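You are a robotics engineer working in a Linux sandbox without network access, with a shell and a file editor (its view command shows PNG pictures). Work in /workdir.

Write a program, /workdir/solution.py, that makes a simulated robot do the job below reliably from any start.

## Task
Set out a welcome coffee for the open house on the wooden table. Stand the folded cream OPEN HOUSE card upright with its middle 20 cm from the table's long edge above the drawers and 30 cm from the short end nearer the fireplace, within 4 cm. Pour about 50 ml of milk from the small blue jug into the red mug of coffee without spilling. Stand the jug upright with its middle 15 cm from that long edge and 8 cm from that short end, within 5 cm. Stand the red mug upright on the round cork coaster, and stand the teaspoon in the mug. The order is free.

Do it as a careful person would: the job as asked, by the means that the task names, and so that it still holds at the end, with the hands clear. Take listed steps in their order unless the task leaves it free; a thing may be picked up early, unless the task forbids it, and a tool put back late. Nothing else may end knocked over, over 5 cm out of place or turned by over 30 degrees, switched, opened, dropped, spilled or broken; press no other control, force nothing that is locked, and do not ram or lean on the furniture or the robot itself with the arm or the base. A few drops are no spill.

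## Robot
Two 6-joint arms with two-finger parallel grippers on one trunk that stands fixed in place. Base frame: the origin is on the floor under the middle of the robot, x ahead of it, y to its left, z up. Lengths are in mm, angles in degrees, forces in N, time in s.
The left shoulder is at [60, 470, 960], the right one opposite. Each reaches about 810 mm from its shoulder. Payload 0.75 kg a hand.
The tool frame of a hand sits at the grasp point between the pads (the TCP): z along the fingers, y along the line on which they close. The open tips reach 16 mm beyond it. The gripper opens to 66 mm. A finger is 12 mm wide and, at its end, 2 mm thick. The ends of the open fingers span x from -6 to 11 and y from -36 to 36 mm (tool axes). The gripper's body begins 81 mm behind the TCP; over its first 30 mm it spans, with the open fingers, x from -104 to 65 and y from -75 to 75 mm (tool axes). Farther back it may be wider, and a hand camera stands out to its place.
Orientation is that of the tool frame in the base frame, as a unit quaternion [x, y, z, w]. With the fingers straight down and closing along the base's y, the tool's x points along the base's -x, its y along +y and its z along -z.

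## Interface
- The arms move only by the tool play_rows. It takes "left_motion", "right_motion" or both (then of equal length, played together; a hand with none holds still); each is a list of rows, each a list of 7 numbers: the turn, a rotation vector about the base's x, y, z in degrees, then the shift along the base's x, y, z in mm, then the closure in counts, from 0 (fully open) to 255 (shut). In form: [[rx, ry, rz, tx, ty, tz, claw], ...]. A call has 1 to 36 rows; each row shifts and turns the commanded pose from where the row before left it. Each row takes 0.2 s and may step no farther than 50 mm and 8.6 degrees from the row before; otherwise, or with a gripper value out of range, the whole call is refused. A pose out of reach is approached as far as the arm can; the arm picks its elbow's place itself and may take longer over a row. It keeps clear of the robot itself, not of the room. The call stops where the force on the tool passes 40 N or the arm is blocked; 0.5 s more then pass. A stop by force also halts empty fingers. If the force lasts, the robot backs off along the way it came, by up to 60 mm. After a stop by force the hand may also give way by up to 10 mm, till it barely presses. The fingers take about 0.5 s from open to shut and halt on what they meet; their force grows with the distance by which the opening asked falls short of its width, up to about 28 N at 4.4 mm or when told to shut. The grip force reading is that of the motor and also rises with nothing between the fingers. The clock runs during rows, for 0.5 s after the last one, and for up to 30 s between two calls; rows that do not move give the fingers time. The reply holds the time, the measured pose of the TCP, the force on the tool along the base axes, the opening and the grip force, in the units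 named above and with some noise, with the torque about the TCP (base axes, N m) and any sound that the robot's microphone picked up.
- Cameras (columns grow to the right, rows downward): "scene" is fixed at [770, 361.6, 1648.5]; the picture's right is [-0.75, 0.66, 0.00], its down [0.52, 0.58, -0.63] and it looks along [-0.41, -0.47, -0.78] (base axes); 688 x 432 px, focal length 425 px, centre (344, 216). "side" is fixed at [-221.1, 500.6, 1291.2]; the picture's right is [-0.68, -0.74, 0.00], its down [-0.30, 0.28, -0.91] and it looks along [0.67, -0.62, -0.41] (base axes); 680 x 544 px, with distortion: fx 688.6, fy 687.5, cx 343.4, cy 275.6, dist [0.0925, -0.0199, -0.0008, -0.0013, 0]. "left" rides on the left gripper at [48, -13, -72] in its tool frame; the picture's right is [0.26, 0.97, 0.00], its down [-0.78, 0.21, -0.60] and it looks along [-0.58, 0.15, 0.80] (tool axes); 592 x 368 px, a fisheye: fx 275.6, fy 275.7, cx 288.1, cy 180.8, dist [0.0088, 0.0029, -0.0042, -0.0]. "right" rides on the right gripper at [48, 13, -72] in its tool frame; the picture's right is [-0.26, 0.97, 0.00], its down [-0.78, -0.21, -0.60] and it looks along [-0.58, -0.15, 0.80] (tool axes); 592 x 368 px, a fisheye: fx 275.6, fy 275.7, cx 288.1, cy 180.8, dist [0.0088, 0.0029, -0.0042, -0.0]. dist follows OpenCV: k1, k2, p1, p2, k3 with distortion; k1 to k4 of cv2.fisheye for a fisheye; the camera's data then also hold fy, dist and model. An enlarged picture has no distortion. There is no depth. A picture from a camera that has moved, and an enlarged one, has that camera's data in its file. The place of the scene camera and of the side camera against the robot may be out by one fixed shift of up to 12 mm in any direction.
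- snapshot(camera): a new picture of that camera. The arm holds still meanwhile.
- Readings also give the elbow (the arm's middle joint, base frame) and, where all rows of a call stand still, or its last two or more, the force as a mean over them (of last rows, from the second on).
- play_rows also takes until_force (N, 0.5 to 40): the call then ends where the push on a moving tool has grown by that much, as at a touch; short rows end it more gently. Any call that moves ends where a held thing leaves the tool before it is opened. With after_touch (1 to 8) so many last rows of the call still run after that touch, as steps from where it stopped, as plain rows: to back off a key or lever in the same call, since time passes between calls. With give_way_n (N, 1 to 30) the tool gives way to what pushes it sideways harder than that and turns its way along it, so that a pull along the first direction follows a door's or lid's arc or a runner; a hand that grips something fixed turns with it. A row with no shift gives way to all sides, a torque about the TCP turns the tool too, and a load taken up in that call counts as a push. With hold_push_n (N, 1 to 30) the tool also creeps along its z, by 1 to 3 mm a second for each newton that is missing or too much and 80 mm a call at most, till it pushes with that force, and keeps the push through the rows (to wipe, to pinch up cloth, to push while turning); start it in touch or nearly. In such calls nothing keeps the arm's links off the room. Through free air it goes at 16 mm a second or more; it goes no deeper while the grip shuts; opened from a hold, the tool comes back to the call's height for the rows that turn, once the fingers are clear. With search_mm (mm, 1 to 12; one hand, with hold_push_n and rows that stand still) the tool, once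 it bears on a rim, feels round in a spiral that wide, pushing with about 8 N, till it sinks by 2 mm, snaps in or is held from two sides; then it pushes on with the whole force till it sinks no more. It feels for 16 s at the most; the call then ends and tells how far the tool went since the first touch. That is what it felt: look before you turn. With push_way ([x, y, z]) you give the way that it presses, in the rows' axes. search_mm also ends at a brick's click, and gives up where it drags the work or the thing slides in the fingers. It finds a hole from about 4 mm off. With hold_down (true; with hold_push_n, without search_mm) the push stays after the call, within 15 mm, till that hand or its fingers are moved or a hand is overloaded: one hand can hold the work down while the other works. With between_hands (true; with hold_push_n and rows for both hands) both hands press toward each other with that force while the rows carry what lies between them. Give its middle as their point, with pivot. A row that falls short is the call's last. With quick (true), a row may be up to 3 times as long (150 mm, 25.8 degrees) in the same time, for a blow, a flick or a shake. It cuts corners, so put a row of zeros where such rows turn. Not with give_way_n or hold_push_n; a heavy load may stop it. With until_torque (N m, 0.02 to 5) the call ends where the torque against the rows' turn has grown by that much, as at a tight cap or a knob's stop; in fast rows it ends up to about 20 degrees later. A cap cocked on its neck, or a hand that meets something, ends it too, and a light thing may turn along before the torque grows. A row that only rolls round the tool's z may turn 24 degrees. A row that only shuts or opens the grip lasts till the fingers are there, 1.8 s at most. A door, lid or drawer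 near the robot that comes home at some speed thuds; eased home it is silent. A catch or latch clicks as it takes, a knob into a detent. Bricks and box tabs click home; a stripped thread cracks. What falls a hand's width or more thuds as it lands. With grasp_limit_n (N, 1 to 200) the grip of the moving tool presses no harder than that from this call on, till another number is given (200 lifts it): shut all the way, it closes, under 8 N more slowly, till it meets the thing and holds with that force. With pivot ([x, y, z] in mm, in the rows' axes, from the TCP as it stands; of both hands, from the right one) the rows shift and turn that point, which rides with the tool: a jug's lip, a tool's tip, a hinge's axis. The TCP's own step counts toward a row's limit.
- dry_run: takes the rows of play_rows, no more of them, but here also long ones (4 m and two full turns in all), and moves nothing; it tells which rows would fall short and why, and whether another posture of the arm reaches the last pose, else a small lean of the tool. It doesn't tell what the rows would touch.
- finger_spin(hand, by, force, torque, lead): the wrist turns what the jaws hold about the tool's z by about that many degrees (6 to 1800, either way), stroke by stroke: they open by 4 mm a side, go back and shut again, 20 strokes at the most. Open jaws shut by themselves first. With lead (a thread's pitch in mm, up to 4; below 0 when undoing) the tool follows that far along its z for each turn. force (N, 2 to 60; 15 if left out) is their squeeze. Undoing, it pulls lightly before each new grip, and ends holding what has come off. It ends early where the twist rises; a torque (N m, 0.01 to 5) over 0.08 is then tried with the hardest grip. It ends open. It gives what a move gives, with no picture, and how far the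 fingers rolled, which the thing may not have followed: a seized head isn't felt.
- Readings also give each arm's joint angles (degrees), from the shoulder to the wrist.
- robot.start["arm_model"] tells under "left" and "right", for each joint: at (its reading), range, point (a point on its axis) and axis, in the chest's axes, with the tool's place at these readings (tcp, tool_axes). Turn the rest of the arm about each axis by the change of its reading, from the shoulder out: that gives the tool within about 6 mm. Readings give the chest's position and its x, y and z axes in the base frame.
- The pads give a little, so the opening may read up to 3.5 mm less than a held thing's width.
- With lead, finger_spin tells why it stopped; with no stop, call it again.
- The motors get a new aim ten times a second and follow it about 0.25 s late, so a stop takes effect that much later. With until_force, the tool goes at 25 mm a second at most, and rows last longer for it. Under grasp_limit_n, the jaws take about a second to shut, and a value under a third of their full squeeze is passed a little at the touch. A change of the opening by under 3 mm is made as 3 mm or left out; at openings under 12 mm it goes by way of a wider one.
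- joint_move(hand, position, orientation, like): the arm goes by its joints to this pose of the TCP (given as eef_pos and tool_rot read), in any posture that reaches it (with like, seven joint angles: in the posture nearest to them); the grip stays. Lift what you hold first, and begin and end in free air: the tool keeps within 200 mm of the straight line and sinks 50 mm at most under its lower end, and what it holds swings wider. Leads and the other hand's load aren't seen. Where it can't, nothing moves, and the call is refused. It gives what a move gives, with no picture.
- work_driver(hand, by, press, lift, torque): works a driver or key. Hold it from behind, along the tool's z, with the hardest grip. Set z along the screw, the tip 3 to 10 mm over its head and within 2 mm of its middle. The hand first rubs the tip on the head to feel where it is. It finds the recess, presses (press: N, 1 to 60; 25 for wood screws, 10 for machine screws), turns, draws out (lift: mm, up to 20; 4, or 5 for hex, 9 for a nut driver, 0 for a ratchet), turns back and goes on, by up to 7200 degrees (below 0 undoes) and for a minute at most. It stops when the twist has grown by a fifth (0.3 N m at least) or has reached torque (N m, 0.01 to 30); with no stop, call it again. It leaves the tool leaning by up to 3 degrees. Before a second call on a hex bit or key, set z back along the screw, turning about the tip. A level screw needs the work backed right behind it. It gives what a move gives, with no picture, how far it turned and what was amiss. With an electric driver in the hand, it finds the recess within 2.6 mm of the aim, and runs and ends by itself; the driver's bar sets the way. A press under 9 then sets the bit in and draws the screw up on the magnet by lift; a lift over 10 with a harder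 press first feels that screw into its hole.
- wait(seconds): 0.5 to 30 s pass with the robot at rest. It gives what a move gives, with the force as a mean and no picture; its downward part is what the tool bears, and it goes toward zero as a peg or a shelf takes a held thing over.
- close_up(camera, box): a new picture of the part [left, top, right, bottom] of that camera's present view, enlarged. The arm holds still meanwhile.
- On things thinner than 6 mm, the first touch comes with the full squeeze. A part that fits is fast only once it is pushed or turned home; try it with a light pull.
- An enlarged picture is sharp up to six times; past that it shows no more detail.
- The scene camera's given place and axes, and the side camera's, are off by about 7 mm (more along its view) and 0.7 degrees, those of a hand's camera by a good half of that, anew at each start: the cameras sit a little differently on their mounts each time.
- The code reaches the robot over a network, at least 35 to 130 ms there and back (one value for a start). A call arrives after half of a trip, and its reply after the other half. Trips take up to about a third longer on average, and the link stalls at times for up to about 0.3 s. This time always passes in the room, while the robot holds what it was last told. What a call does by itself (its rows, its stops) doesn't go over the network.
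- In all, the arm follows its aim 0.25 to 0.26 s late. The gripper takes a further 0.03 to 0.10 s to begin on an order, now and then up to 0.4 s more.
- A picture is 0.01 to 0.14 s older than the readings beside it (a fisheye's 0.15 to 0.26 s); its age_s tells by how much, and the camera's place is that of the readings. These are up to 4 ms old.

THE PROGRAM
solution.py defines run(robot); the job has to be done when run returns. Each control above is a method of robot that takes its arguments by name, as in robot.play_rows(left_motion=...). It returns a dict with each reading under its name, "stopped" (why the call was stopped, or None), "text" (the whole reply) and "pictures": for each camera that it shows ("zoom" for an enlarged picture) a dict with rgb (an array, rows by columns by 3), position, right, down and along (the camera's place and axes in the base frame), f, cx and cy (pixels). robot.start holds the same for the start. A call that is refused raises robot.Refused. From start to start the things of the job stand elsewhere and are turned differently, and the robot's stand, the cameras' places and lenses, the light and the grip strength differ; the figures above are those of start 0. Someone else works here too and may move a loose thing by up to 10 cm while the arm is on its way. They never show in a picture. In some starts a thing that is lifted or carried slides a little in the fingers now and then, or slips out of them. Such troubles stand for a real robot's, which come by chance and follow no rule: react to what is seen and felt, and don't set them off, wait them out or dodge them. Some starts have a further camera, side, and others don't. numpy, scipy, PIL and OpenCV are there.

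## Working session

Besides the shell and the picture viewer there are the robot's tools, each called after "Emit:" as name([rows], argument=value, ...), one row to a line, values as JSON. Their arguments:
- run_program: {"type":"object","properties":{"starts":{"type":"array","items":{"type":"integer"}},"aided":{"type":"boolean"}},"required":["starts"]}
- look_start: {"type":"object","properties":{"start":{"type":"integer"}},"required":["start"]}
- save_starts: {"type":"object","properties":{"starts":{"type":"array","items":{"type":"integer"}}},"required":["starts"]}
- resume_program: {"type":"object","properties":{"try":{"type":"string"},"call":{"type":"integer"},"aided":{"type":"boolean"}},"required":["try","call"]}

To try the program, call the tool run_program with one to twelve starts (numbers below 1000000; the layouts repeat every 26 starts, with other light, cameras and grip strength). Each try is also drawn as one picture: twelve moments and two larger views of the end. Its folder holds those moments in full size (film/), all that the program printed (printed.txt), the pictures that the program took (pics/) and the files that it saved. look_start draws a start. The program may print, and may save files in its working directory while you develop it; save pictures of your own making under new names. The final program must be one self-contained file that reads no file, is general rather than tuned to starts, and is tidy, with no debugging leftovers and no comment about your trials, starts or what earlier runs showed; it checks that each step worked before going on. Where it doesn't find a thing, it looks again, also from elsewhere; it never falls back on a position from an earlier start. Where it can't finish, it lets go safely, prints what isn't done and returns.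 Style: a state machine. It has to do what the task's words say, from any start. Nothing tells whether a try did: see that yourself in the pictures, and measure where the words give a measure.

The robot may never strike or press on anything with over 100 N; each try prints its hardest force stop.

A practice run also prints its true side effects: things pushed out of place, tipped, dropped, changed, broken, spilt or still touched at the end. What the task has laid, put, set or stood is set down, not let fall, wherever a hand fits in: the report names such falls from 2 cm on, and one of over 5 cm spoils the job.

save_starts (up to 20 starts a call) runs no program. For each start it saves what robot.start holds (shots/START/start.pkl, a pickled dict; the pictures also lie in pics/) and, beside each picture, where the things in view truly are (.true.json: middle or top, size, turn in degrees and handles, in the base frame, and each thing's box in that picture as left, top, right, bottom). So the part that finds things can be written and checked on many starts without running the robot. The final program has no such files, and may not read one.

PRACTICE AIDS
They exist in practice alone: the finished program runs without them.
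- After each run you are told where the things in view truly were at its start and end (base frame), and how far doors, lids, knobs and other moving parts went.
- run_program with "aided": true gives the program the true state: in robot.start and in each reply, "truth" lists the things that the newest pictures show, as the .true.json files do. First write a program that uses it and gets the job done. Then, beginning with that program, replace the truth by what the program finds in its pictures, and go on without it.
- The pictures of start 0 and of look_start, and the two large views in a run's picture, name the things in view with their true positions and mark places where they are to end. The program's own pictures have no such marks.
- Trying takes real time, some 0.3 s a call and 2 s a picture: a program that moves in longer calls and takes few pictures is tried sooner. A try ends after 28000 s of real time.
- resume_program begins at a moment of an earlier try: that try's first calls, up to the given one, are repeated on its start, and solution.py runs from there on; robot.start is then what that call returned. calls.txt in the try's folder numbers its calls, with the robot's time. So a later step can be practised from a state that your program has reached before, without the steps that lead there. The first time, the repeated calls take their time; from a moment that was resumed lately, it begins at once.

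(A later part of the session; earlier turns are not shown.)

```bash
cd /workdir && cat src/40_arm.py src/45_motion.py src/25_belief.py
```

```text
# ----------------------------------------------------------------------------
# The arm: kinematics and body.
# ----------------------------------------------------------------------------

FULL_OPENING, EMPTY_OPENING = 66.0, 1.0
FLANGE = np.array([[0, 0, 1], [0, 1, 0], [-1, 0, 0.0]])


def box_points(x, y, z, spacing=16.0):
    ticks = [np.linspace(a, b, int((b - a) / spacing) + 2) for a, b in (x, y, z)]
    grid = np.stack(np.meshgrid(*ticks, indexing="ij"), -1)
    on_face = np.ones(grid.shape[:3], bool)
    on_face[1:-1, 1:-1, 1:-1] = False
    return grid[on_face]


# A finger, from its tip back: z, least and greatest x, least and greatest distance from its pad.
FINGER = np.array([(16, -1.7, 8.1, -0.3, 1.4), (-14, -11.9, 14.5, 2.4, 13), (-42, -22, 22, 3, 35),
                   (-58, -20, 24, 3, 42), (-81, -16, 20, 3, 42)])
PALM = [box_points((-28, 32), (-75, 75), (-111, -81)), box_points((36, 65), (-25, 25), (-92, -66)),
        box_points((-104, -30), (-25, 25), (-140, -85)), box_points((-35, 30), (-30, 30), (-235, -111), 25)]
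PALM_POINTS = np.vstack(PALM)


def finger_corners(side, opening, sections=FINGER):
    return np.array([[[x0, y0, z], [x1, y0, z], [x1, y1, z], [x0, y1, z]]
                     for z, x0, x1, y0, y1 in sections]) * [1, side, 1] + [0, side * opening / 2, 0]


@functools.cache
def finger_points(opening):
    rails = [finger_corners(side, opening)[:, k] for side in (1, -1) for k in range(4)]
    return np.vstack([polyline(rail, 7.0) for rail in rails])


class FingerTips:
    """The ends of the two fingers, as the hand's own camera sees them."""

    def __init__(self, opening):
        self.parts = self.body = [Wedge(finger_corners(side, opening, FINGER[:2]).reshape(-1, 3)) for side in (1, -1)]

    def bulk(self, p):
        return np.full(p.shape[:-1], 99.0)


class Wedge:
    """A convex body between four front and four back corners; its back has no outline."""

    kind = "dark"

    def __init__(self, corners):
        self.corners = corners

    def outline(self, eye):
        view = self.corners - eye
        flat = view @ tool_axes(view.mean(0), np.array([1.0, 0, 0]))
        hull = cv2.convexHull((flat[:, :2] / flat[:, 2:]).astype(np.float32), returnPoints=False).ravel()
        points, normals = [], []
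        for a, b in zip(hull, np.roll(hull, -1)):
            if min(a, b) < 4:
                line = polyline(self.corners[[a, b]], 1.0)
                line = (line[1:] + line[:-1]) / 2
                n = unit(np.cross(view[a], view[b]))
                points.append(line)
                normals.append(np.tile(-np.sign(n @ view.mean(0)) * n, (len(line), 1)))
        return np.vstack(points), np.vstack(normals)


class Kinematics:
    """A six-joint arm with a spherical wrist, measured from the robot's own model of itself."""

    JOINTS = [0, 1, 3, 4, 5, 6]

    def __init__(self, model, chest):
        at, axis, point = (np.array(model[k])[self.JOINTS] for k in ("at", "axis", "point"))
        self.low, self.high = np.array(model["range"])[self.JOINTS].T
        self.shoulder = np.round(chest) + point[1]
        self.upper, self.fore = length(point[2] - point[1]), length(point[4] - point[2])
        self.hand = length(model["tcp"] - point[4])
        self.crook = math.degrees(math.acos((point[2] - point[1])[2] / self.upper)) - at[1]
        if (point[2] - point[1])[:2] @ (point[4] - point[1])[:2] < 0:
            self.crook = -self.crook - 2 * at[1]
        mirror = np.sign(axis[0, 2])
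        self.signs = np.array([mirror, 1, 1, mirror, 1, mirror])

    def chain(self, q):
        """The tool's pose, and a point on and the axis of each joint."""
        a = q * self.signs
        waist = rot_z(a[0])
        elbow = self.shoulder + waist @ rot_y(a[1] + self.crook)[:, 2] * self.upper
        fore = waist @ rot_y(a[1] + a[2] - 90)
        wrist = elbow + fore[:, 0] * self.fore
        bent = fore @ rot_x(a[3]) @ rot_y(a[4])
        tool = pose(bent @ rot_x(a[5]) @ FLANGE, wrist + bent[:, 0] * self.hand)
        points = np.array([self.shoulder, self.shoulder, elbow, wrist, wrist, wrist])
        axes = np.array([UP, waist[:, 1], waist[:, 1], fore[:, 0], bent[:, 1], bent[:, 0]]) * self.signs[:, None]
        return tool, points, axes

    def tool(self, q):
        return self.chain(q)[0]

    def jacobian(self, q, point):
        """The twist about a point of the hand for one degree of each joint."""
        _, points, axes = self.chain(q)
        return np.vstack([axes.T, np.radians(np.cross(axes, point - points)).T])

    def solve(self, T):
        """The joint angles for tool poses, with the elbow up and the wrist bent down; NaN where there are none."""
        R = T[..., :3, :3] @ FLANGE.T
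        x, y, z = np.moveaxis(T[..., :3, 3] - self.hand * R[..., 0] - self.shoulder, -1, 0)
        cosine = (x * x + y * y + z * z - self.upper ** 2 - self.fore ** 2) / (2 * self.upper * self.fore)
        bend = np.arccos(np.where(np.abs(cosine) < 0.999, cosine, np.nan))
        raised = np.arctan2(np.hypot(x, y), z) - np.arctan2(self.fore * np.sin(bend), self.upper + self.fore * cosine)
        waist = np.arctan2(y, x)
        cw, sw, cp, sp = (f(a)[..., None] for a in (waist, raised + bend - np.pi / 2) for f in (np.cos, np.sin))
        outward, across = cw * R[..., 0, :] + sw * R[..., 1, :], cw * R[..., 1, :] - sw * R[..., 0, :]
        along, above = cp * outward - sp * R[..., 2, :], sp * outward + cp * R[..., 2, :]
        wrist = [np.arctan2(across[..., 0], -above[..., 0]), np.arccos(np.clip(along[..., 0], -1, 1)),
                 np.arctan2(along[..., 1], along[..., 2])]
        angles = np.degrees(np.stack([waist, raised, bend, *wrist], -1))
        return (angles + [0, -self.crook, self.crook, 0, 0, 0]) * self.signs

    def leeway(self, q):
        """How many degrees the joints are from their limits and a straight wrist. A stretched elbow counts too,
        as its friction then reads like a blow."""
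        low = np.maximum(self.low, [-np.inf, -np.inf, -np.inf, -np.inf, 8, -np.inf])
        elbow = np.interp(q[..., 2] - self.crook, (0, 10, 39, 180), (-10, 0, 3, 144))
        return np.nan_to_num(np.minimum(np.minimum(q - low, self.high - q).min(-1), elbow), nan=-99)

    def skeleton(self, q):
        """Points spread over the hand and along the arm's links."""
        tool, points, _ = self.chain(q)
        hand = np.vstack([PALM_POINTS[::5], finger_points(40)[::8]])
        return np.vstack([apply(tool, hand), polyline(points[1:4], 30)])

    def bodies(self, T, q, opening):
        """The arm as convex clouds of points: the fingers first."""
        points = self.chain(q)[1]
        parts = [finger_corners(side, opening).reshape(-1, 3) for side in (1, -1)] + PALM
        cube = box_points(*[(-30, 30)] * 3, 99)
        links = [np.vstack([points[a] + cube, points[b] + cube]) for a, b in ((2, 3), (1, 2))]
        return [apply(T, part) for part in parts] + links


# ----------------------------------------------------------------------------
# Motion.
# ----------------------------------------------------------------------------

class Trouble(Exception):
    """A step did not work out."""


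# How far the command runs ahead of each joint while it turns in its positive and its negative direction.
LEAD = np.array([[0.15, -0.35, 0.1, 0.2, 0.2, 0.2], [-0.15, -2.6, -0.75, -0.2, -0.4, -0.2]])


class Arm:
    """One arm, moved along paths of true joint angles in spite of its soft joints."""

    def __init__(self, link, name):
        start = link.robot.start
        self.link, self.name, self.other = link, name, None
        self.kinematics = Kinematics(start["arm_model"][name], start["chest position"])
        self.joints = Joints(self.kinematics)
        self.take_in(start)
        self.hand = Placed(np.eye(4), self.joints)
        self.camera = Placed(inv(self.hand.T) @ camera_pose(start["pictures"][name]), self.hand)
        self.reset()
        self.claw, self.load = 255 * (1 - self.opening / FULL_OPENING), None

    def reset(self):
        """Forget the command and what has been learnt about its lead."""
        self.command, self.lead = None, LEAD.copy()

    def take_in(self, reply):
        self.joints.read = np.array(reply[self.name + "_joint angles"], float)[Kinematics.JOINTS]
        self.opening = reply[self.name + "_width"]

    @property
    def q(self):
        return self.joints.read + self.joints.value

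    def tool(self, q):
        return self.kinematics.tool(q) @ self.hand.local

    def solve(self, T):
        return self.kinematics.solve(T @ inv(self.hand.local))

    def leeway(self, T):
        return self.kinematics.leeway(self.solve(T))

    def straight(self, poses, leeway, spacing=12.0):
        """The joint path along straight lines through tool poses; None if the arm cannot follow it."""
        steps = [poses[0]]
        for A, B in zip(poses, poses[1:]):
            twist = twist_between(A, B)
            count = math.ceil(max(length(twist[3:]), 3 * length(twist[:3]), 1) / spacing)
            steps += [twisted(A, twist * k / count) for k in range(1, count + 1)]
        path = self.solve(np.array(steps))
        if self.kinematics.leeway(path[1:]).min() > leeway and np.abs(np.diff(path, axis=0)).max() < 2.5 * spacing:
            return path
        return None

    def anchor(self):
        """Rows count from the commanded pose. Where that isn't known, command the one that holds the arm still."""
        if self.command is None:
            self.command = self.joints.read + self.lead.mean(0)
            T = self.kinematics.tool(self.command)
            with contextlib.suppress(Trouble):
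                self.link.call("joint_move", hand=self.name, position=T[:3, 3].tolist(),
                               orientation=Rotation.from_matrix(T[:3, :3]).as_quat().tolist(),
                               like=np.insert(self.command, 2, 0).tolist())
        return self.command

    def play(self, commands, still=0, **options):
        """Send joint commands, one a row."""
        rows, before = [], self.kinematics.tool(self.anchor())
        for command in commands:
            now = self.kinematics.tool(command)
            twist = twist_between(before, now)
            count = math.ceil(max(length(twist[:3]) / 8.4, length(twist[3:]) / 48, 1e-3))
            rows += [[*map(float, twist / count), round(self.claw)]] * count
            before, self.command = now, command
        rows += [[0.0] * 6 + [round(self.claw)]] * still
        for k in range(0, len(rows), 36):
            reply = self.link.call("play_rows", **{self.name + "_motion": rows[k:k + 36]}, **options)
            if reply["stopped"] or "out of reach" in reply["text"]:
                self.command = None
                raise Trouble(f"the {self.name} arm was stopped: {reply['stopped'] or 'out of reach'}")

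    def follow(self, path, speed, learn=True):
        """Go along a joint path at this speed (mm/s), with a gentle start and end."""
        path = np.vstack([self.q, path]) - self.joints.value
        tools = [self.kinematics.tool(q) for q in path]
        steps = [twist_between(A, B) for A, B in zip(tools, tools[1:])]
        run = np.r_[0, np.cumsum([max(length(s[3:]), 4.5 * length(s[:3]), 1e-3) for s in steps])]
        count = math.ceil(run[-1] / (0.2 * speed)) + 2
        pace = np.minimum(np.minimum(np.arange(count), np.arange(count)[::-1]) + 1, 3)
        marks = np.cumsum(pace) / pace.sum() * run[-1]
        here, ahead, commands = path[0], self.anchor() - path[0], []
        for q in np.stack([np.interp(marks, run, c) for c in path.T], -1):
            ahead = np.clip(ahead + 12 * (q - here), self.lead[1], self.lead[0])
            commands.append(q + ahead)
            here = q
        self.play(commands, still=1)
        if (np.abs(self.command - self.joints.read - LEAD.mean(0)) > (LEAD[0] - LEAD[1]) / 2 + 2.6).any():
            self.reset()
        elif learn and speed <= 80:
            self.learn(ahead == self.lead)

    def learn(self, pulling):
        """Take the present lead of the joints that were last pulled one way as their lead for that way."""
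        self.lead = np.where(pulling, self.command - self.joints.read, self.lead)
        least = 0.4 * (LEAD[0] - LEAD[1])
        self.lead[0] = np.where(pulling[1], np.maximum(self.lead[0], self.lead[1] + least), self.lead[0])
        self.lead[1] = np.minimum(self.lead[1], self.lead[0] - least)
        self.lead = np.clip(self.lead, LEAD - 2, LEAD + 2)

    def settle(self, q, within):
        """Correct the joints one by one until the tool is this near (mm) to where they put it."""
        self.link.call("wait", seconds=0.5)
        for attempt in range(8):
            off = q - self.q
            effect = self.kinematics.jacobian(q, self.hand.at) * [[2], [2], [2], [1], [1], [1]]
            wrong = np.linalg.norm(effect, axis=0) * np.abs(off) > 0.45 * within
            error = length(effect @ off)
            if error < within or not wrong.any():
                return
            if attempt == 4 and error > 2.5 * within:
                self.reset()
            command, pulling = self.anchor(), np.array([wrong & (off > 0), wrong & (off < 0)])
            aim = np.where(wrong, q - self.joints.value + (pulling * self.lead).sum(0), command)
            self.play([(command + aim) / 2, aim], still=1)
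            self.learn(pulling)
        if error > 10:
            raise Trouble(f"the {self.name} arm does not get to its aim")

    def relax(self):
        """Stand still with the command drawn back from the joints' lead, so that the arm does not creep."""
        limit = (LEAD[0] - LEAD[1]) / 4
        command = self.anchor()
        self.play([command + np.clip(self.joints.read + self.lead.mean(0) - command, -limit, limit)], still=1)

    def go(self, poses, speed, within=None, learn=True):
        """Move the tool along straight lines through poses."""
        path = self.straight([self.hand.T, *poses], leeway=-6)
        if path is None:
            raise Trouble(f"the {self.name} arm cannot reach along its way")
        self.follow(path[1:], speed, learn)
        if within:
            self.settle(path[-1], within)

    def set_fingers(self, opening, force=200):
        self.claw = 255 * (1 - opening / FULL_OPENING)
        self.play([], still=3, grasp_limit_n=force)


class Link:
    """The connection to the robot; every reply brings the readings of both arms up to date."""

    def __init__(self, robot):
        self.robot = robot
        self.arms = [Arm(self, name) for name in ("left", "right")]
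        self.arms[0].other, self.arms[1].other = self.arms[::-1]

    def call(self, control, **arguments):
        try:
            reply = getattr(self.robot, control)(**arguments)
        except self.robot.Refused as refusal:
            raise Trouble(f"{control} was refused: {refusal}") from refusal
        for arm in self.arms:
            if arm.name + "_width" in reply:
                arm.take_in(reply)
        return reply


# ----------------------------------------------------------------------------
# Estimation. Cameras, joints and things each have six numbers that are fitted together.
# ----------------------------------------------------------------------------

class Placed:
    """A pose under estimation: a guess, relative to a parent if there is one, and its correction."""

    def __init__(self, guess, parent=None):
        self.put(guess, parent)

    def put(self, guess, parent=None):
        self.guess, self.parent, self.value = guess, parent, np.zeros(6)

    @property
    def local(self):
        return self.guess @ pose(rot(self.value[:3]), self.value[3:])

    @property
    def T(self):
        return self.local if self.parent is None else self.parent.T @ self.local

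    @property
    def at(self):
        return self.T[:3, 3]

    def rides_on(self, other):
        return self is other or isinstance(self.parent, Placed) and self.parent.rides_on(other)

    def lever(self):
        """The twist about the base's origin for one unit of each number of the correction."""
        T = self.T
        R = T[:3, :3]
        return np.block([[R, 0 * R], [np.radians(np.cross(T[:3, 3], R.T).T), R]])


class Joints:
    """An arm's joint readings, with the offsets between them and the true angles as the correction."""

    parent = None

    def __init__(self, kinematics):
        self.kinematics, self.read, self.value = kinematics, np.zeros(6), np.zeros(6)

    @property
    def T(self):
        return self.kinematics.tool(self.read + self.value)

    def lever(self):
        return self.kinematics.jacobian(self.read + self.value, np.zeros(3))


class Belief:
    """The joint Gaussian distribution of the corrections."""

    def __init__(self):
        self.blocks, self.mean, self.cov = [], np.zeros(0), np.zeros((0, 0))

    def dismiss(self, block):
        keep = np.repeat([b is not block for b in self.blocks], 6).astype(bool)
        self.blocks = [b for b in self.blocks if b is not block]
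        self.mean, self.cov = self.mean[keep], self.cov[keep][:, keep]

    def admit(self, block, spread):
        """Estimate a block afresh, with these standard deviations about its present value."""
        self.dismiss(block)
        self.blocks.append(block)
        self.mean, self.cov = np.r_[self.mean, block.value], block_diag(self.cov, np.diag(np.square(spread)))

    @property
    def values(self):
        return np.concatenate([b.value for b in self.blocks])

    def assume(self, values):
        for block, value in zip(self.blocks, values.reshape(-1, 6)):
            block.value = value.copy()

    def lever(self, placed):
        L = np.zeros((6, len(self.blocks), 6))
        while placed is not None:
            if placed in self.blocks:
                L[:, self.blocks.index(placed)] = placed.lever()
            placed = placed.parent
        return L.reshape(6, -1)
```

```bash
cd /workdir && cat src/30_vision.py
```

```text
# ----------------------------------------------------------------------------
# Vision: outlines of the shapes are laid over the pictures and fitted to edges.
# ----------------------------------------------------------------------------

class Thing(Placed):
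    def __init__(self, shape, guess, parent=None):
        super().__init__(guess, parent)
        self.shape = shape

    def place(self, T, parent):
        self.put(inv(parent.T) @ T, parent)

    @property
    def yaw(self):
        return yaw_of(self.T)

    @property
    def cloud(self):
        return apply(self.T, self.shape.cloud)

    def gap(self, points):
        return self.shape.gap(apply(inv(self.T), points))

    def hides(self, points, eye):
        """Which of the points lie behind this thing."""
        back = inv(self.T)
        p, eye = apply(back, points), apply(back, eye)
        way = unit(eye - p)
        nearest = ((self.shape.middle - p) * way).sum(-1, keepdims=True)
        farthest = np.linalg.norm(eye - p, axis=-1, keepdims=True)
        depth = np.clip(nearest + np.linspace(-1, 1, 15) * self.shape.extent, 4, farthest)
        return self.shape.bulk(p[:, None] + way[:, None] * depth[..., None]).min(1, initial=99) < 0.5

    def outline(self, eye, parts=None):
        """Each part with the points and outward normals of its visible outline. That of a handle counts only
        where it stands well out from the body's."""
        T = self.T
        local = apply(inv(T), eye)
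        for part in parts or self.shape.parts:
            p, n = part.outline(local)
            depth = np.arange(-90, 91, 6.0) if isinstance(part, Skin) else np.arange(6, 91, 6.0)
            ray = (p + 1.5 * n)[:, None] + unit(local - p)[:, None] * depth[:, None]
            clear = 5 if part not in self.shape.body else 0 if isinstance(part, Skin) else -2
            keep = self.shape.bulk(ray).min(1) > clear
            if keep.any():
                yield part, apply(T, p[keep]), n[keep] @ T[:3, :3].T


def camera_pose(data):
    u, _, v = np.linalg.svd(np.column_stack([data["right"], data["down"], data["along"]]))
    return pose(u @ v, data["position"])


class Picture:
    """A picture, its lens and the estimated place of its camera."""

    def __init__(self, data, camera):
        self.camera = camera
        self.rgb = cv2.GaussianBlur(np.asarray(data["rgb"], np.float32), (0, 0), 0.6)
        self.focal = np.array([data["f"], data.get("fy", data["f"])], float)
        self.centre = np.array([data["cx"], data["cy"]], float)
        self.model, self.dist = data.get("model"), data.get("dist")
        self.free = np.zeros(self.rgb.shape[:2], np.float32)
        self.free[3:-3, 3:-3] = 1
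        if self.model == "fisheye":
            v, u = np.indices(self.free.shape)
            self.free[np.hypot(u - self.centre[0], v - self.centre[1]) > 1.08 * self.focal[0]] = 0
        self.tints = {}
        self.refresh()

    def refresh(self):
        self.T = self.camera.T
        self.eye = self.T[:3, 3]

    def project(self, points):
        q = (np.asarray(points, float) - self.eye) @ self.T[:3, :3]
        if self.model == "fisheye":
            r = np.maximum(np.hypot(q[..., 0], q[..., 1]), 1e-9)
            angle = np.arctan2(r, q[..., 2])
            bent = angle * np.polyval([*self.dist[::-1], 1], np.minimum(angle, 1.3) ** 2)
            xy = q[..., :2] * (bent / r)[..., None]
        else:
            xy = np.clip(q[..., :2] / np.maximum(q[..., 2:], 1e-3), -20, 20)
            if self.model:
                k1, k2, p1, p2, k3 = self.dist
                x, y = xy[..., 0], xy[..., 1]
                r2 = np.minimum(x * x + y * y, 1.0)
                gain = np.polyval([k3, k2, k1, 1], r2)
                xy = np.stack([x * gain + 2 * p1 * x * y + p2 * (r2 + 2 * x * x),
                               y * gain + 2 * p2 * x * y + p1 * (r2 + 2 * y * y)], -1)
        return xy * self.focal + self.centre

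    def pixel_size(self, points):
        return np.linalg.norm(np.asarray(points) - self.eye, axis=-1) / self.focal[0]

    def hide(self, clouds):
        """Leave out what lies behind these convex bodies."""
        for cloud in clouds:
            ahead = cloud[(cloud - self.eye) @ self.T[:3, 2] > 10]
            if len(ahead) > 2:
                hull = cv2.convexHull(np.round(self.project(ahead)).astype(np.int32))
                cv2.fillConvexPoly(self.free, hull, 0)
                cv2.polylines(self.free, [hull], True, 0, 5)

    def read(self, layer, pixels):
        """Values of a layer of the picture at an array of pixels."""
        flat = pixels.reshape(-1, 2).astype(np.float32)
        padded = np.zeros((len(flat) // 1024 + 1, 1024, 2), np.float32)
        padded.reshape(-1, 2)[:len(flat)] = flat
        values = cv2.remap(layer, padded, None, cv2.INTER_LINEAR)
        return values.reshape(-1, *layer.shape[2:])[:len(flat)].reshape(pixels.shape[:-1] + layer.shape[2:])

    def likeness(self, kind, points):
        """The tint at points of the room, and whether they are in view."""
        if kind not in self.tints:
            self.tints[kind] = cv2.GaussianBlur(tint(self.rgb, kind), (0, 0), 0.7)
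        pixels = self.project(points)
        return self.read(self.tints[kind], pixels), self.read(self.free, pixels) > 0.99

    def parted(self, kind, inside, outside):
        """The contrast between pairs of points on the two sides of an outline; zero where they are out of view."""
        if kind in METALS:
            pixels = self.project(np.stack([inside, outside]))
            return contrast(*self.read(self.rgb, pixels), kind) * (self.read(self.free, pixels) > 0.99).all(0)
        like, seen = self.likeness(kind, np.stack([inside, outside]))
        return (like[0] - like[1]) * seen.all(0)

    def edges(self, kind, points, normals, reach):
        """How far along its normal, within reach (mm), each outline point meets the edge of its colour."""
        size = self.pixel_size(points)
        step = np.maximum(size / 2, reach / 24)[:, None]
        ticks = np.arange(-32, 33)
        pixels = self.project(points[:, None] + normals[:, None] * (step * ticks)[..., None])
        rgb, free = self.read(self.rgb, pixels), self.read(self.free, pixels) > 0.99
        offsets = step * ticks[4:-4]
        limit = np.maximum(reach, 2 * size)[:, None]
        drop = contrast(rgb[:, :-8], rgb[:, 8:], kind) * (free[:, :-8] & free[:, 8:] & (np.abs(offsets) <= limit))
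        rows = np.arange(len(points))
        best = np.argmax(drop * (1 - 0.4 * (offsets / limit) ** 2), axis=1)
        slope = np.linalg.norm(rgb[:, 2:-6] - rgb[:, 6:-2], axis=-1) * (np.abs(np.arange(57) - best[:, None]) <= 4)
        peak = np.maximum(slope - 0.65 * slope.max(1, keepdims=True), 0) + 1e-9
        return (peak * offsets).sum(1) / peak.sum(1), drop[rows, best] > 0.22, free[:, 28] & free[:, 36]


def agreement(picture, thing, twists, parts=None, slack=2.2):
    """How well the outline parts the thing's colour from the ground, with the thing moved by each of
    many twists about the base's origin. A handle that is seen counts for more than one that is hidden."""
    total, count = np.zeros(len(twists)), 0
    for part, p, n in thing.outline(picture.eye, parts):
        share = len(p)
        keep = np.linspace(0, share - 1, min(share, max(50, 4000 // len(twists)))).astype(int)
        p, n = p[keep], n[keep] * np.maximum(slack, 1.3 * picture.pixel_size(p[keep]))[:, None]
        moved = p + twists[:, None, 3:]
        if twists[:, :3].any():
            moved = moved + np.cross(np.radians(twists[:, None, :3]), p)
        total += share * picture.parted(part.kind, moved - n, moved + n).mean(1)
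        count += share * (1 if part in thing.shape.body else 0.4)
    return total / max(count, 1)


def slides(radius, step):
    grid = square_grid(radius, step)
    return np.hstack([0 * grid, grid])


def sweep(pictures, shape, start, radius, step=4.0):
    """Slide and turn a shape to where its outline agrees best with the pictures: (score, pose)."""
    tried = slides(radius, step)
    if isinstance(shape, (Vessel, Disc)):
        scores = sum(agreement(p, Thing(shape, start), tried, shape.body, 0.7 * step) for p in pictures)
        start = twisted(start, tried[scores.argmax()])
        tried = slides(2, 2)
    best = -np.inf, None
    for angle in np.arange(0, shape.turns or 1, shape.turn_step):
        trial = Thing(shape, start @ pose(rot_z(angle)))
        scores = sum(agreement(p, trial, tried) for p in pictures)
        if scores.max() > best[0]:
            best = scores.max(), twisted(trial.T, tried[scores.argmax()])
    return best


def search(pictures, shape, around, radius, tries=4):
    """The likeliest place of a shape on the level through `around`: (score, pose)."""
    step = 4.0
    spots = square_grid(radius, step) + around
    side = math.isqrt(len(spots))
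    ring = np.round(circle(1.8 * shape.radius / step, 0, 10)[:, :2]).astype(int)
    blobs = np.zeros((side, side), np.float32)
    for picture in pictures:
        pixels = picture.project(spots + shape.middle).reshape(side, side, 2)
        rgb = cv2.GaussianBlur(picture.read(picture.rgb, pixels), (0, 0), 0.2 * shape.radius / step)
        apart = np.array([contrast(rgb, np.roll(rgb, shift, (0, 1)), shape.kind) for shift in ring])
        blobs += (apart.mean(0) - 0.5 * apart.std(0)) * picture.read(picture.free, pixels)
    blobs = cv2.GaussianBlur(blobs, (0, 0), 0.55 * shape.radius / step)
    peaks = np.flatnonzero((blobs == cv2.dilate(blobs, np.ones((9, 9)))) & (blobs > 0.03))
    found = [sweep(pictures, shape, pose(None, spots[k]), shape.blob_error)
             for k in peaks[np.argsort(-blobs.ravel()[peaks])][:tries]]
    return max(found, key=first, default=(-np.inf, None))


def swing(pictures, thing):
    """Turn and slide a held thing between the fingers to where it agrees best with the pictures: (score, pose)."""
    hand = thing.parent.T
    across = square_grid(8, 2.0)[:, [0, 2, 1]] @ hand[:3, :3].T
    tried, best = np.hstack([0 * across, across]), (-np.inf, None)
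    for angle in range(-36, 37, 2):
        trial = Thing(thing.shape, hand @ pose(rot_y(angle)) @ thing.local)
        scores = sum(agreement(p, trial, tried) for p in pictures)
        scores -= 0.006 * np.linalg.norm(across, axis=1) + 0.002 * abs(angle)
        if scores.max() > best[0]:
            best = scores.max(), twisted(trial.T, tried[scores.argmax()])
    return best


def align(belief, picture, things, cov):
    """Try places for a camera that is known only roughly (cov: of its twist), and take the one that agrees best."""
    cov = cov + 1e-6 * np.eye(6)
    random = np.random.default_rng(0)
    best, root = np.zeros(6), np.linalg.cholesky(cov)
    picture.refresh()
    for scale, count in ((1.3, 1200), (0.6, 400), (0.3, 300), (0.15, 200)):
        twists = np.vstack([best, best + scale * random.standard_normal((count, 6)) @ root.T])
        scores = sum(agreement(picture, t, -twists, slack=1.5 + 2.5 * scale) for t in things)
        scores -= 0.008 * (np.linalg.solve(root, twists.T) ** 2).sum(0)
        best = twists[scores.argmax()]
    own = picture.camera
    while own not in belief.blocks:
        own = own.parent
    own.value = own.value + np.linalg.solve(own.lever(), best)
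    picture.refresh()


def adjust(belief, pictures, things, reaches=(7, 5, 3.5, 2.5, 1.8, 1.5), blockers=()):
    """Fit the belief's values to the edges in the pictures. Returns the covariance after the fit and,
    by thing, picture and part, the shares of the outline that met an edge and that were in view."""
    prior = np.linalg.inv(belief.cov)
    for reach in reaches:
        shares = [np.zeros((len(pictures), len(thing.shape.parts), 2)) for thing in things]
        found = [(np.zeros((0, len(prior))), *np.zeros((3, 0)))]
        levers = [belief.lever(thing) for thing in things]
        for i, picture in enumerate(pictures):
            picture.refresh()
            own = belief.lever(picture.camera)
            for j, thing in enumerate(things):
                outline = list(thing.outline(picture.eye))
                whole = sum(len(p) for _, p, _ in outline)
                for part, p, n in outline:
                    count = max(len(p), 40 if isinstance(part, Skin) else 15)
                    keep = picture.read(picture.free, picture.project(p)) > 0.99
                    for other in blockers:
                        if other is not thing and keep.any():
                            keep[keep] = ~other.hides(p[keep], picture.eye)
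                    if not keep.any():
                        continue
                    p, n = p[keep], n[keep]
                    offset, met, seen = picture.edges(part.kind, p, n, reach)
                    sigma = np.hypot(0.5 * picture.pixel_size(p), 0.35)
                    close = met & seen & (np.abs(offset) < 2.5 * sigma)
                    shares[j][i, thing.shape.parts.index(part)] = close.sum() / count, seen.sum() / count
                    rows = np.hstack([np.radians(np.cross(p, n)), n])[met] @ (levers[j] - own)
                    found.append((rows, offset[met], sigma[met], np.full(met.sum(), min(1.0, 50 / whole))))
        A, want, sigma, weight = map(np.concatenate, zip(*found))
        step = np.zeros(len(prior))
        for scale in (0.8 * reach, 0.5 * reach, 0.3 * reach, 0.25 * reach):
            w = weight / sigma ** 2 / (1 + ((A @ step - want) / np.maximum(scale, 1.3 * sigma)) ** 2) ** 2
            cov = np.linalg.inv(prior + A.T @ (A * w[:, None]))
            step = cov @ (prior @ (belief.mean - belief.values) + A.T @ (w * want))
        belief.assume(belief.values + step)
    for picture in pictures:
        picture.refresh()
    return (cov + cov.T) / 2, shares


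def find_corner(pictures, inside, blockers):
    """The corner of the table near the points `inside`, from the edges that the pictures agree on at the table's
    height; the long edge faces the robot. Returns (score, pose): x runs from the long edge inward, y outward along
    the long edge."""
    step, centre = 3.0, np.r_[inside.mean(0)[:2], TABLE_Z]
    grid = square_grid(540, step) + centre
    side = math.isqrt(len(grid))
    maps = []
    for picture in pictures:
        picture.refresh()
        pixels = picture.project(grid)
        seen = (picture.read(picture.free, pixels) > 0.99) & (picture.pixel_size(grid) < 3.5)
        for thing in blockers:
            shadow = thing.cloud
            share = (picture.eye[2] - TABLE_Z) / np.maximum(picture.eye[2] - shadow[:, 2:], 10)
            shadow = (picture.eye + (shadow - picture.eye) * share - grid[0])[:, :2] / step
            hull = cv2.convexHull(shadow.astype(np.int32))
            seen &= cv2.fillConvexPoly(np.ones((side, side), np.uint8), hull, 0).ravel() > 0
        colour = np.log(picture.read(picture.rgb, pixels) + 15)
        maps.append(np.column_stack([colour, seen]).astype(np.float32).reshape(side, side, 4))
    best, middle = (0.0, None), (side - 1) / 2
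    outward = bearing(centre)
    for yaw in np.arange(outward - 60, outward + 60, 1.0):
        sums = np.zeros((2, 2, side, side), np.float32)
        for flat in maps:
            turned = cv2.warpAffine(flat, cv2.getRotationMatrix2D((middle, middle), yaw, 1), (side, side))
            for k, run in enumerate(((1, 13), (13, 1))):
                smooth = cv2.blur(turned, run)
                a, b = np.roll(smooth, 1, 1 - k), np.roll(smooth, -1, 1 - k)
                seen = np.minimum(a[..., 3], b[..., 3]) > 0.995
                change = functools.reduce(np.maximum, cv2.split(cv2.absdiff(a, b))[:3])
                sums[k] += np.minimum(change / 0.3, 1) * seen, seen
        edge = sums[:, 0] / (sums[:, 1] + 0.7)
        long_edge = cv2.boxFilter(edge[0], -1, (1, 170), anchor=(0, 169), borderType=cv2.BORDER_CONSTANT)
        short_edge = cv2.boxFilter(edge[1], -1, (110, 1), anchor=(0, 0), borderType=cv2.BORDER_CONSTANT)
        frame = standing(centre, yaw, TABLE_Z)
        local = apply(inv(frame), inside)
        ticks = (np.arange(side) - middle) * step
        room_x, room_y = local[:, 0].min() - ticks[None], ticks[:, None] - local[:, 1].max()
        facing = ticks[None] - inv(frame)[0, 3] > 150
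        score = (long_edge + short_edge) * (facing & (room_x > 8) & (room_x < 200) & (room_y > 8) & (room_y < 200))
        row, column = np.unravel_index(score.argmax(), score.shape)
        if score.max() > best[0]:
            best = score.max(), frame @ pose(None, [ticks[column], ticks[row], 0])
    return best


def handle_shows(picture, poses):
    """For each pose of the spoon, how clearly its handle shows as a strip unlike the ground on both its sides."""
    x = np.arange(76, 115, 3.0)
    half, z = (np.interp(x, Spoon.stations[:, 0], Spoon.stations[:, k]) for k in (1, 2))
    spine = np.array([apply(T, np.column_stack([x, 0 * x, z])) for T in poses])
    broadside = np.cross(poses[:, None, :3, 0], unit(picture.eye - spine))
    across = unit(broadside)
    wide = half * np.abs((across * poses[:, None, :3, 1]).sum(-1)) + np.maximum(2.5, 1.5 * picture.pixel_size(spine))
    pixels = picture.project([spine + side * across * wide[..., None] for side in (-1, 0, 1)])
    left, middle, right = picture.read(picture.rgb, pixels)
    apart = np.minimum(contrast(middle, left, "shiny"), contrast(middle, right, "shiny")) * (1 - tint(middle, "red"))
    return (apart * (picture.read(picture.free, pixels) > 0.99).all(0) * (broadside ** 2).sum(-1)).mean(1)


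LEVELS = np.arange(30, 88, 0.25)


def waterline(picture, mug, blockers):
    """For each of the levels, how clearly the mug's far wall changes there from the drink to bare china."""
    picture.camera, mug, belief = Placed(picture.T), Thing(MUG, mug.T), Belief()
    belief.admit(mug, [0.3, 0.3, 1, 2, 2, 2])
    adjust(belief, [picture], [mug], (4, 2.5, 1.5, 1))
    eye = apply(inv(mug.T), picture.eye)
    ring = np.array([MUG_BORE * heading(bearing(eye) + a) for a in range(116, 245, 4)])
    wall = ring + np.arange(LEVELS[0] - 1, LEVELS[-1] + 1.1, 0.25)[:, None, None] * UP
    mouth = wall + (eye - wall) * (MUG.height - wall[..., 2:]) / (eye[2] - wall[..., 2:])
    points = apply(mug.T, wall)
    pixels = picture.project(points)
    seen = (np.hypot(mouth[..., 0], mouth[..., 1]) < MUG_BORE - 1.5) & (picture.read(picture.free, pixels) > 0.99)
    # The handle's upper joint shows through the wall as a red mark.
    seen &= np.linalg.norm((wall - [MUG_BORE, 0, 80]) / [14, 14, 4], axis=-1) > 1
    for thing in blockers:
        hidden = thing.hides(points[::8].reshape(-1, 3), picture.eye).reshape(-1, len(ring))
        seen &= ~np.repeat(hidden, 8, 0)[:len(wall)]
    if not seen[-24:].any():
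        return np.zeros(len(LEVELS))
    red, _, blue = np.moveaxis(np.log(picture.read(picture.rgb, pixels) + 20), -1, 0)
    warm = red - blue
    china = np.median(warm[-24:][seen[-24:]])
    step = np.clip(np.maximum((warm[:-8] - warm[8:]) / 0.25, (blue[8:] - blue[:-8]) / 0.8), 0, 1)
    return (step * np.clip(1.6 - np.abs(warm[8:] - china) / 0.2, 0, 1) * seen[8:] * seen[:-8]).mean(1)
```

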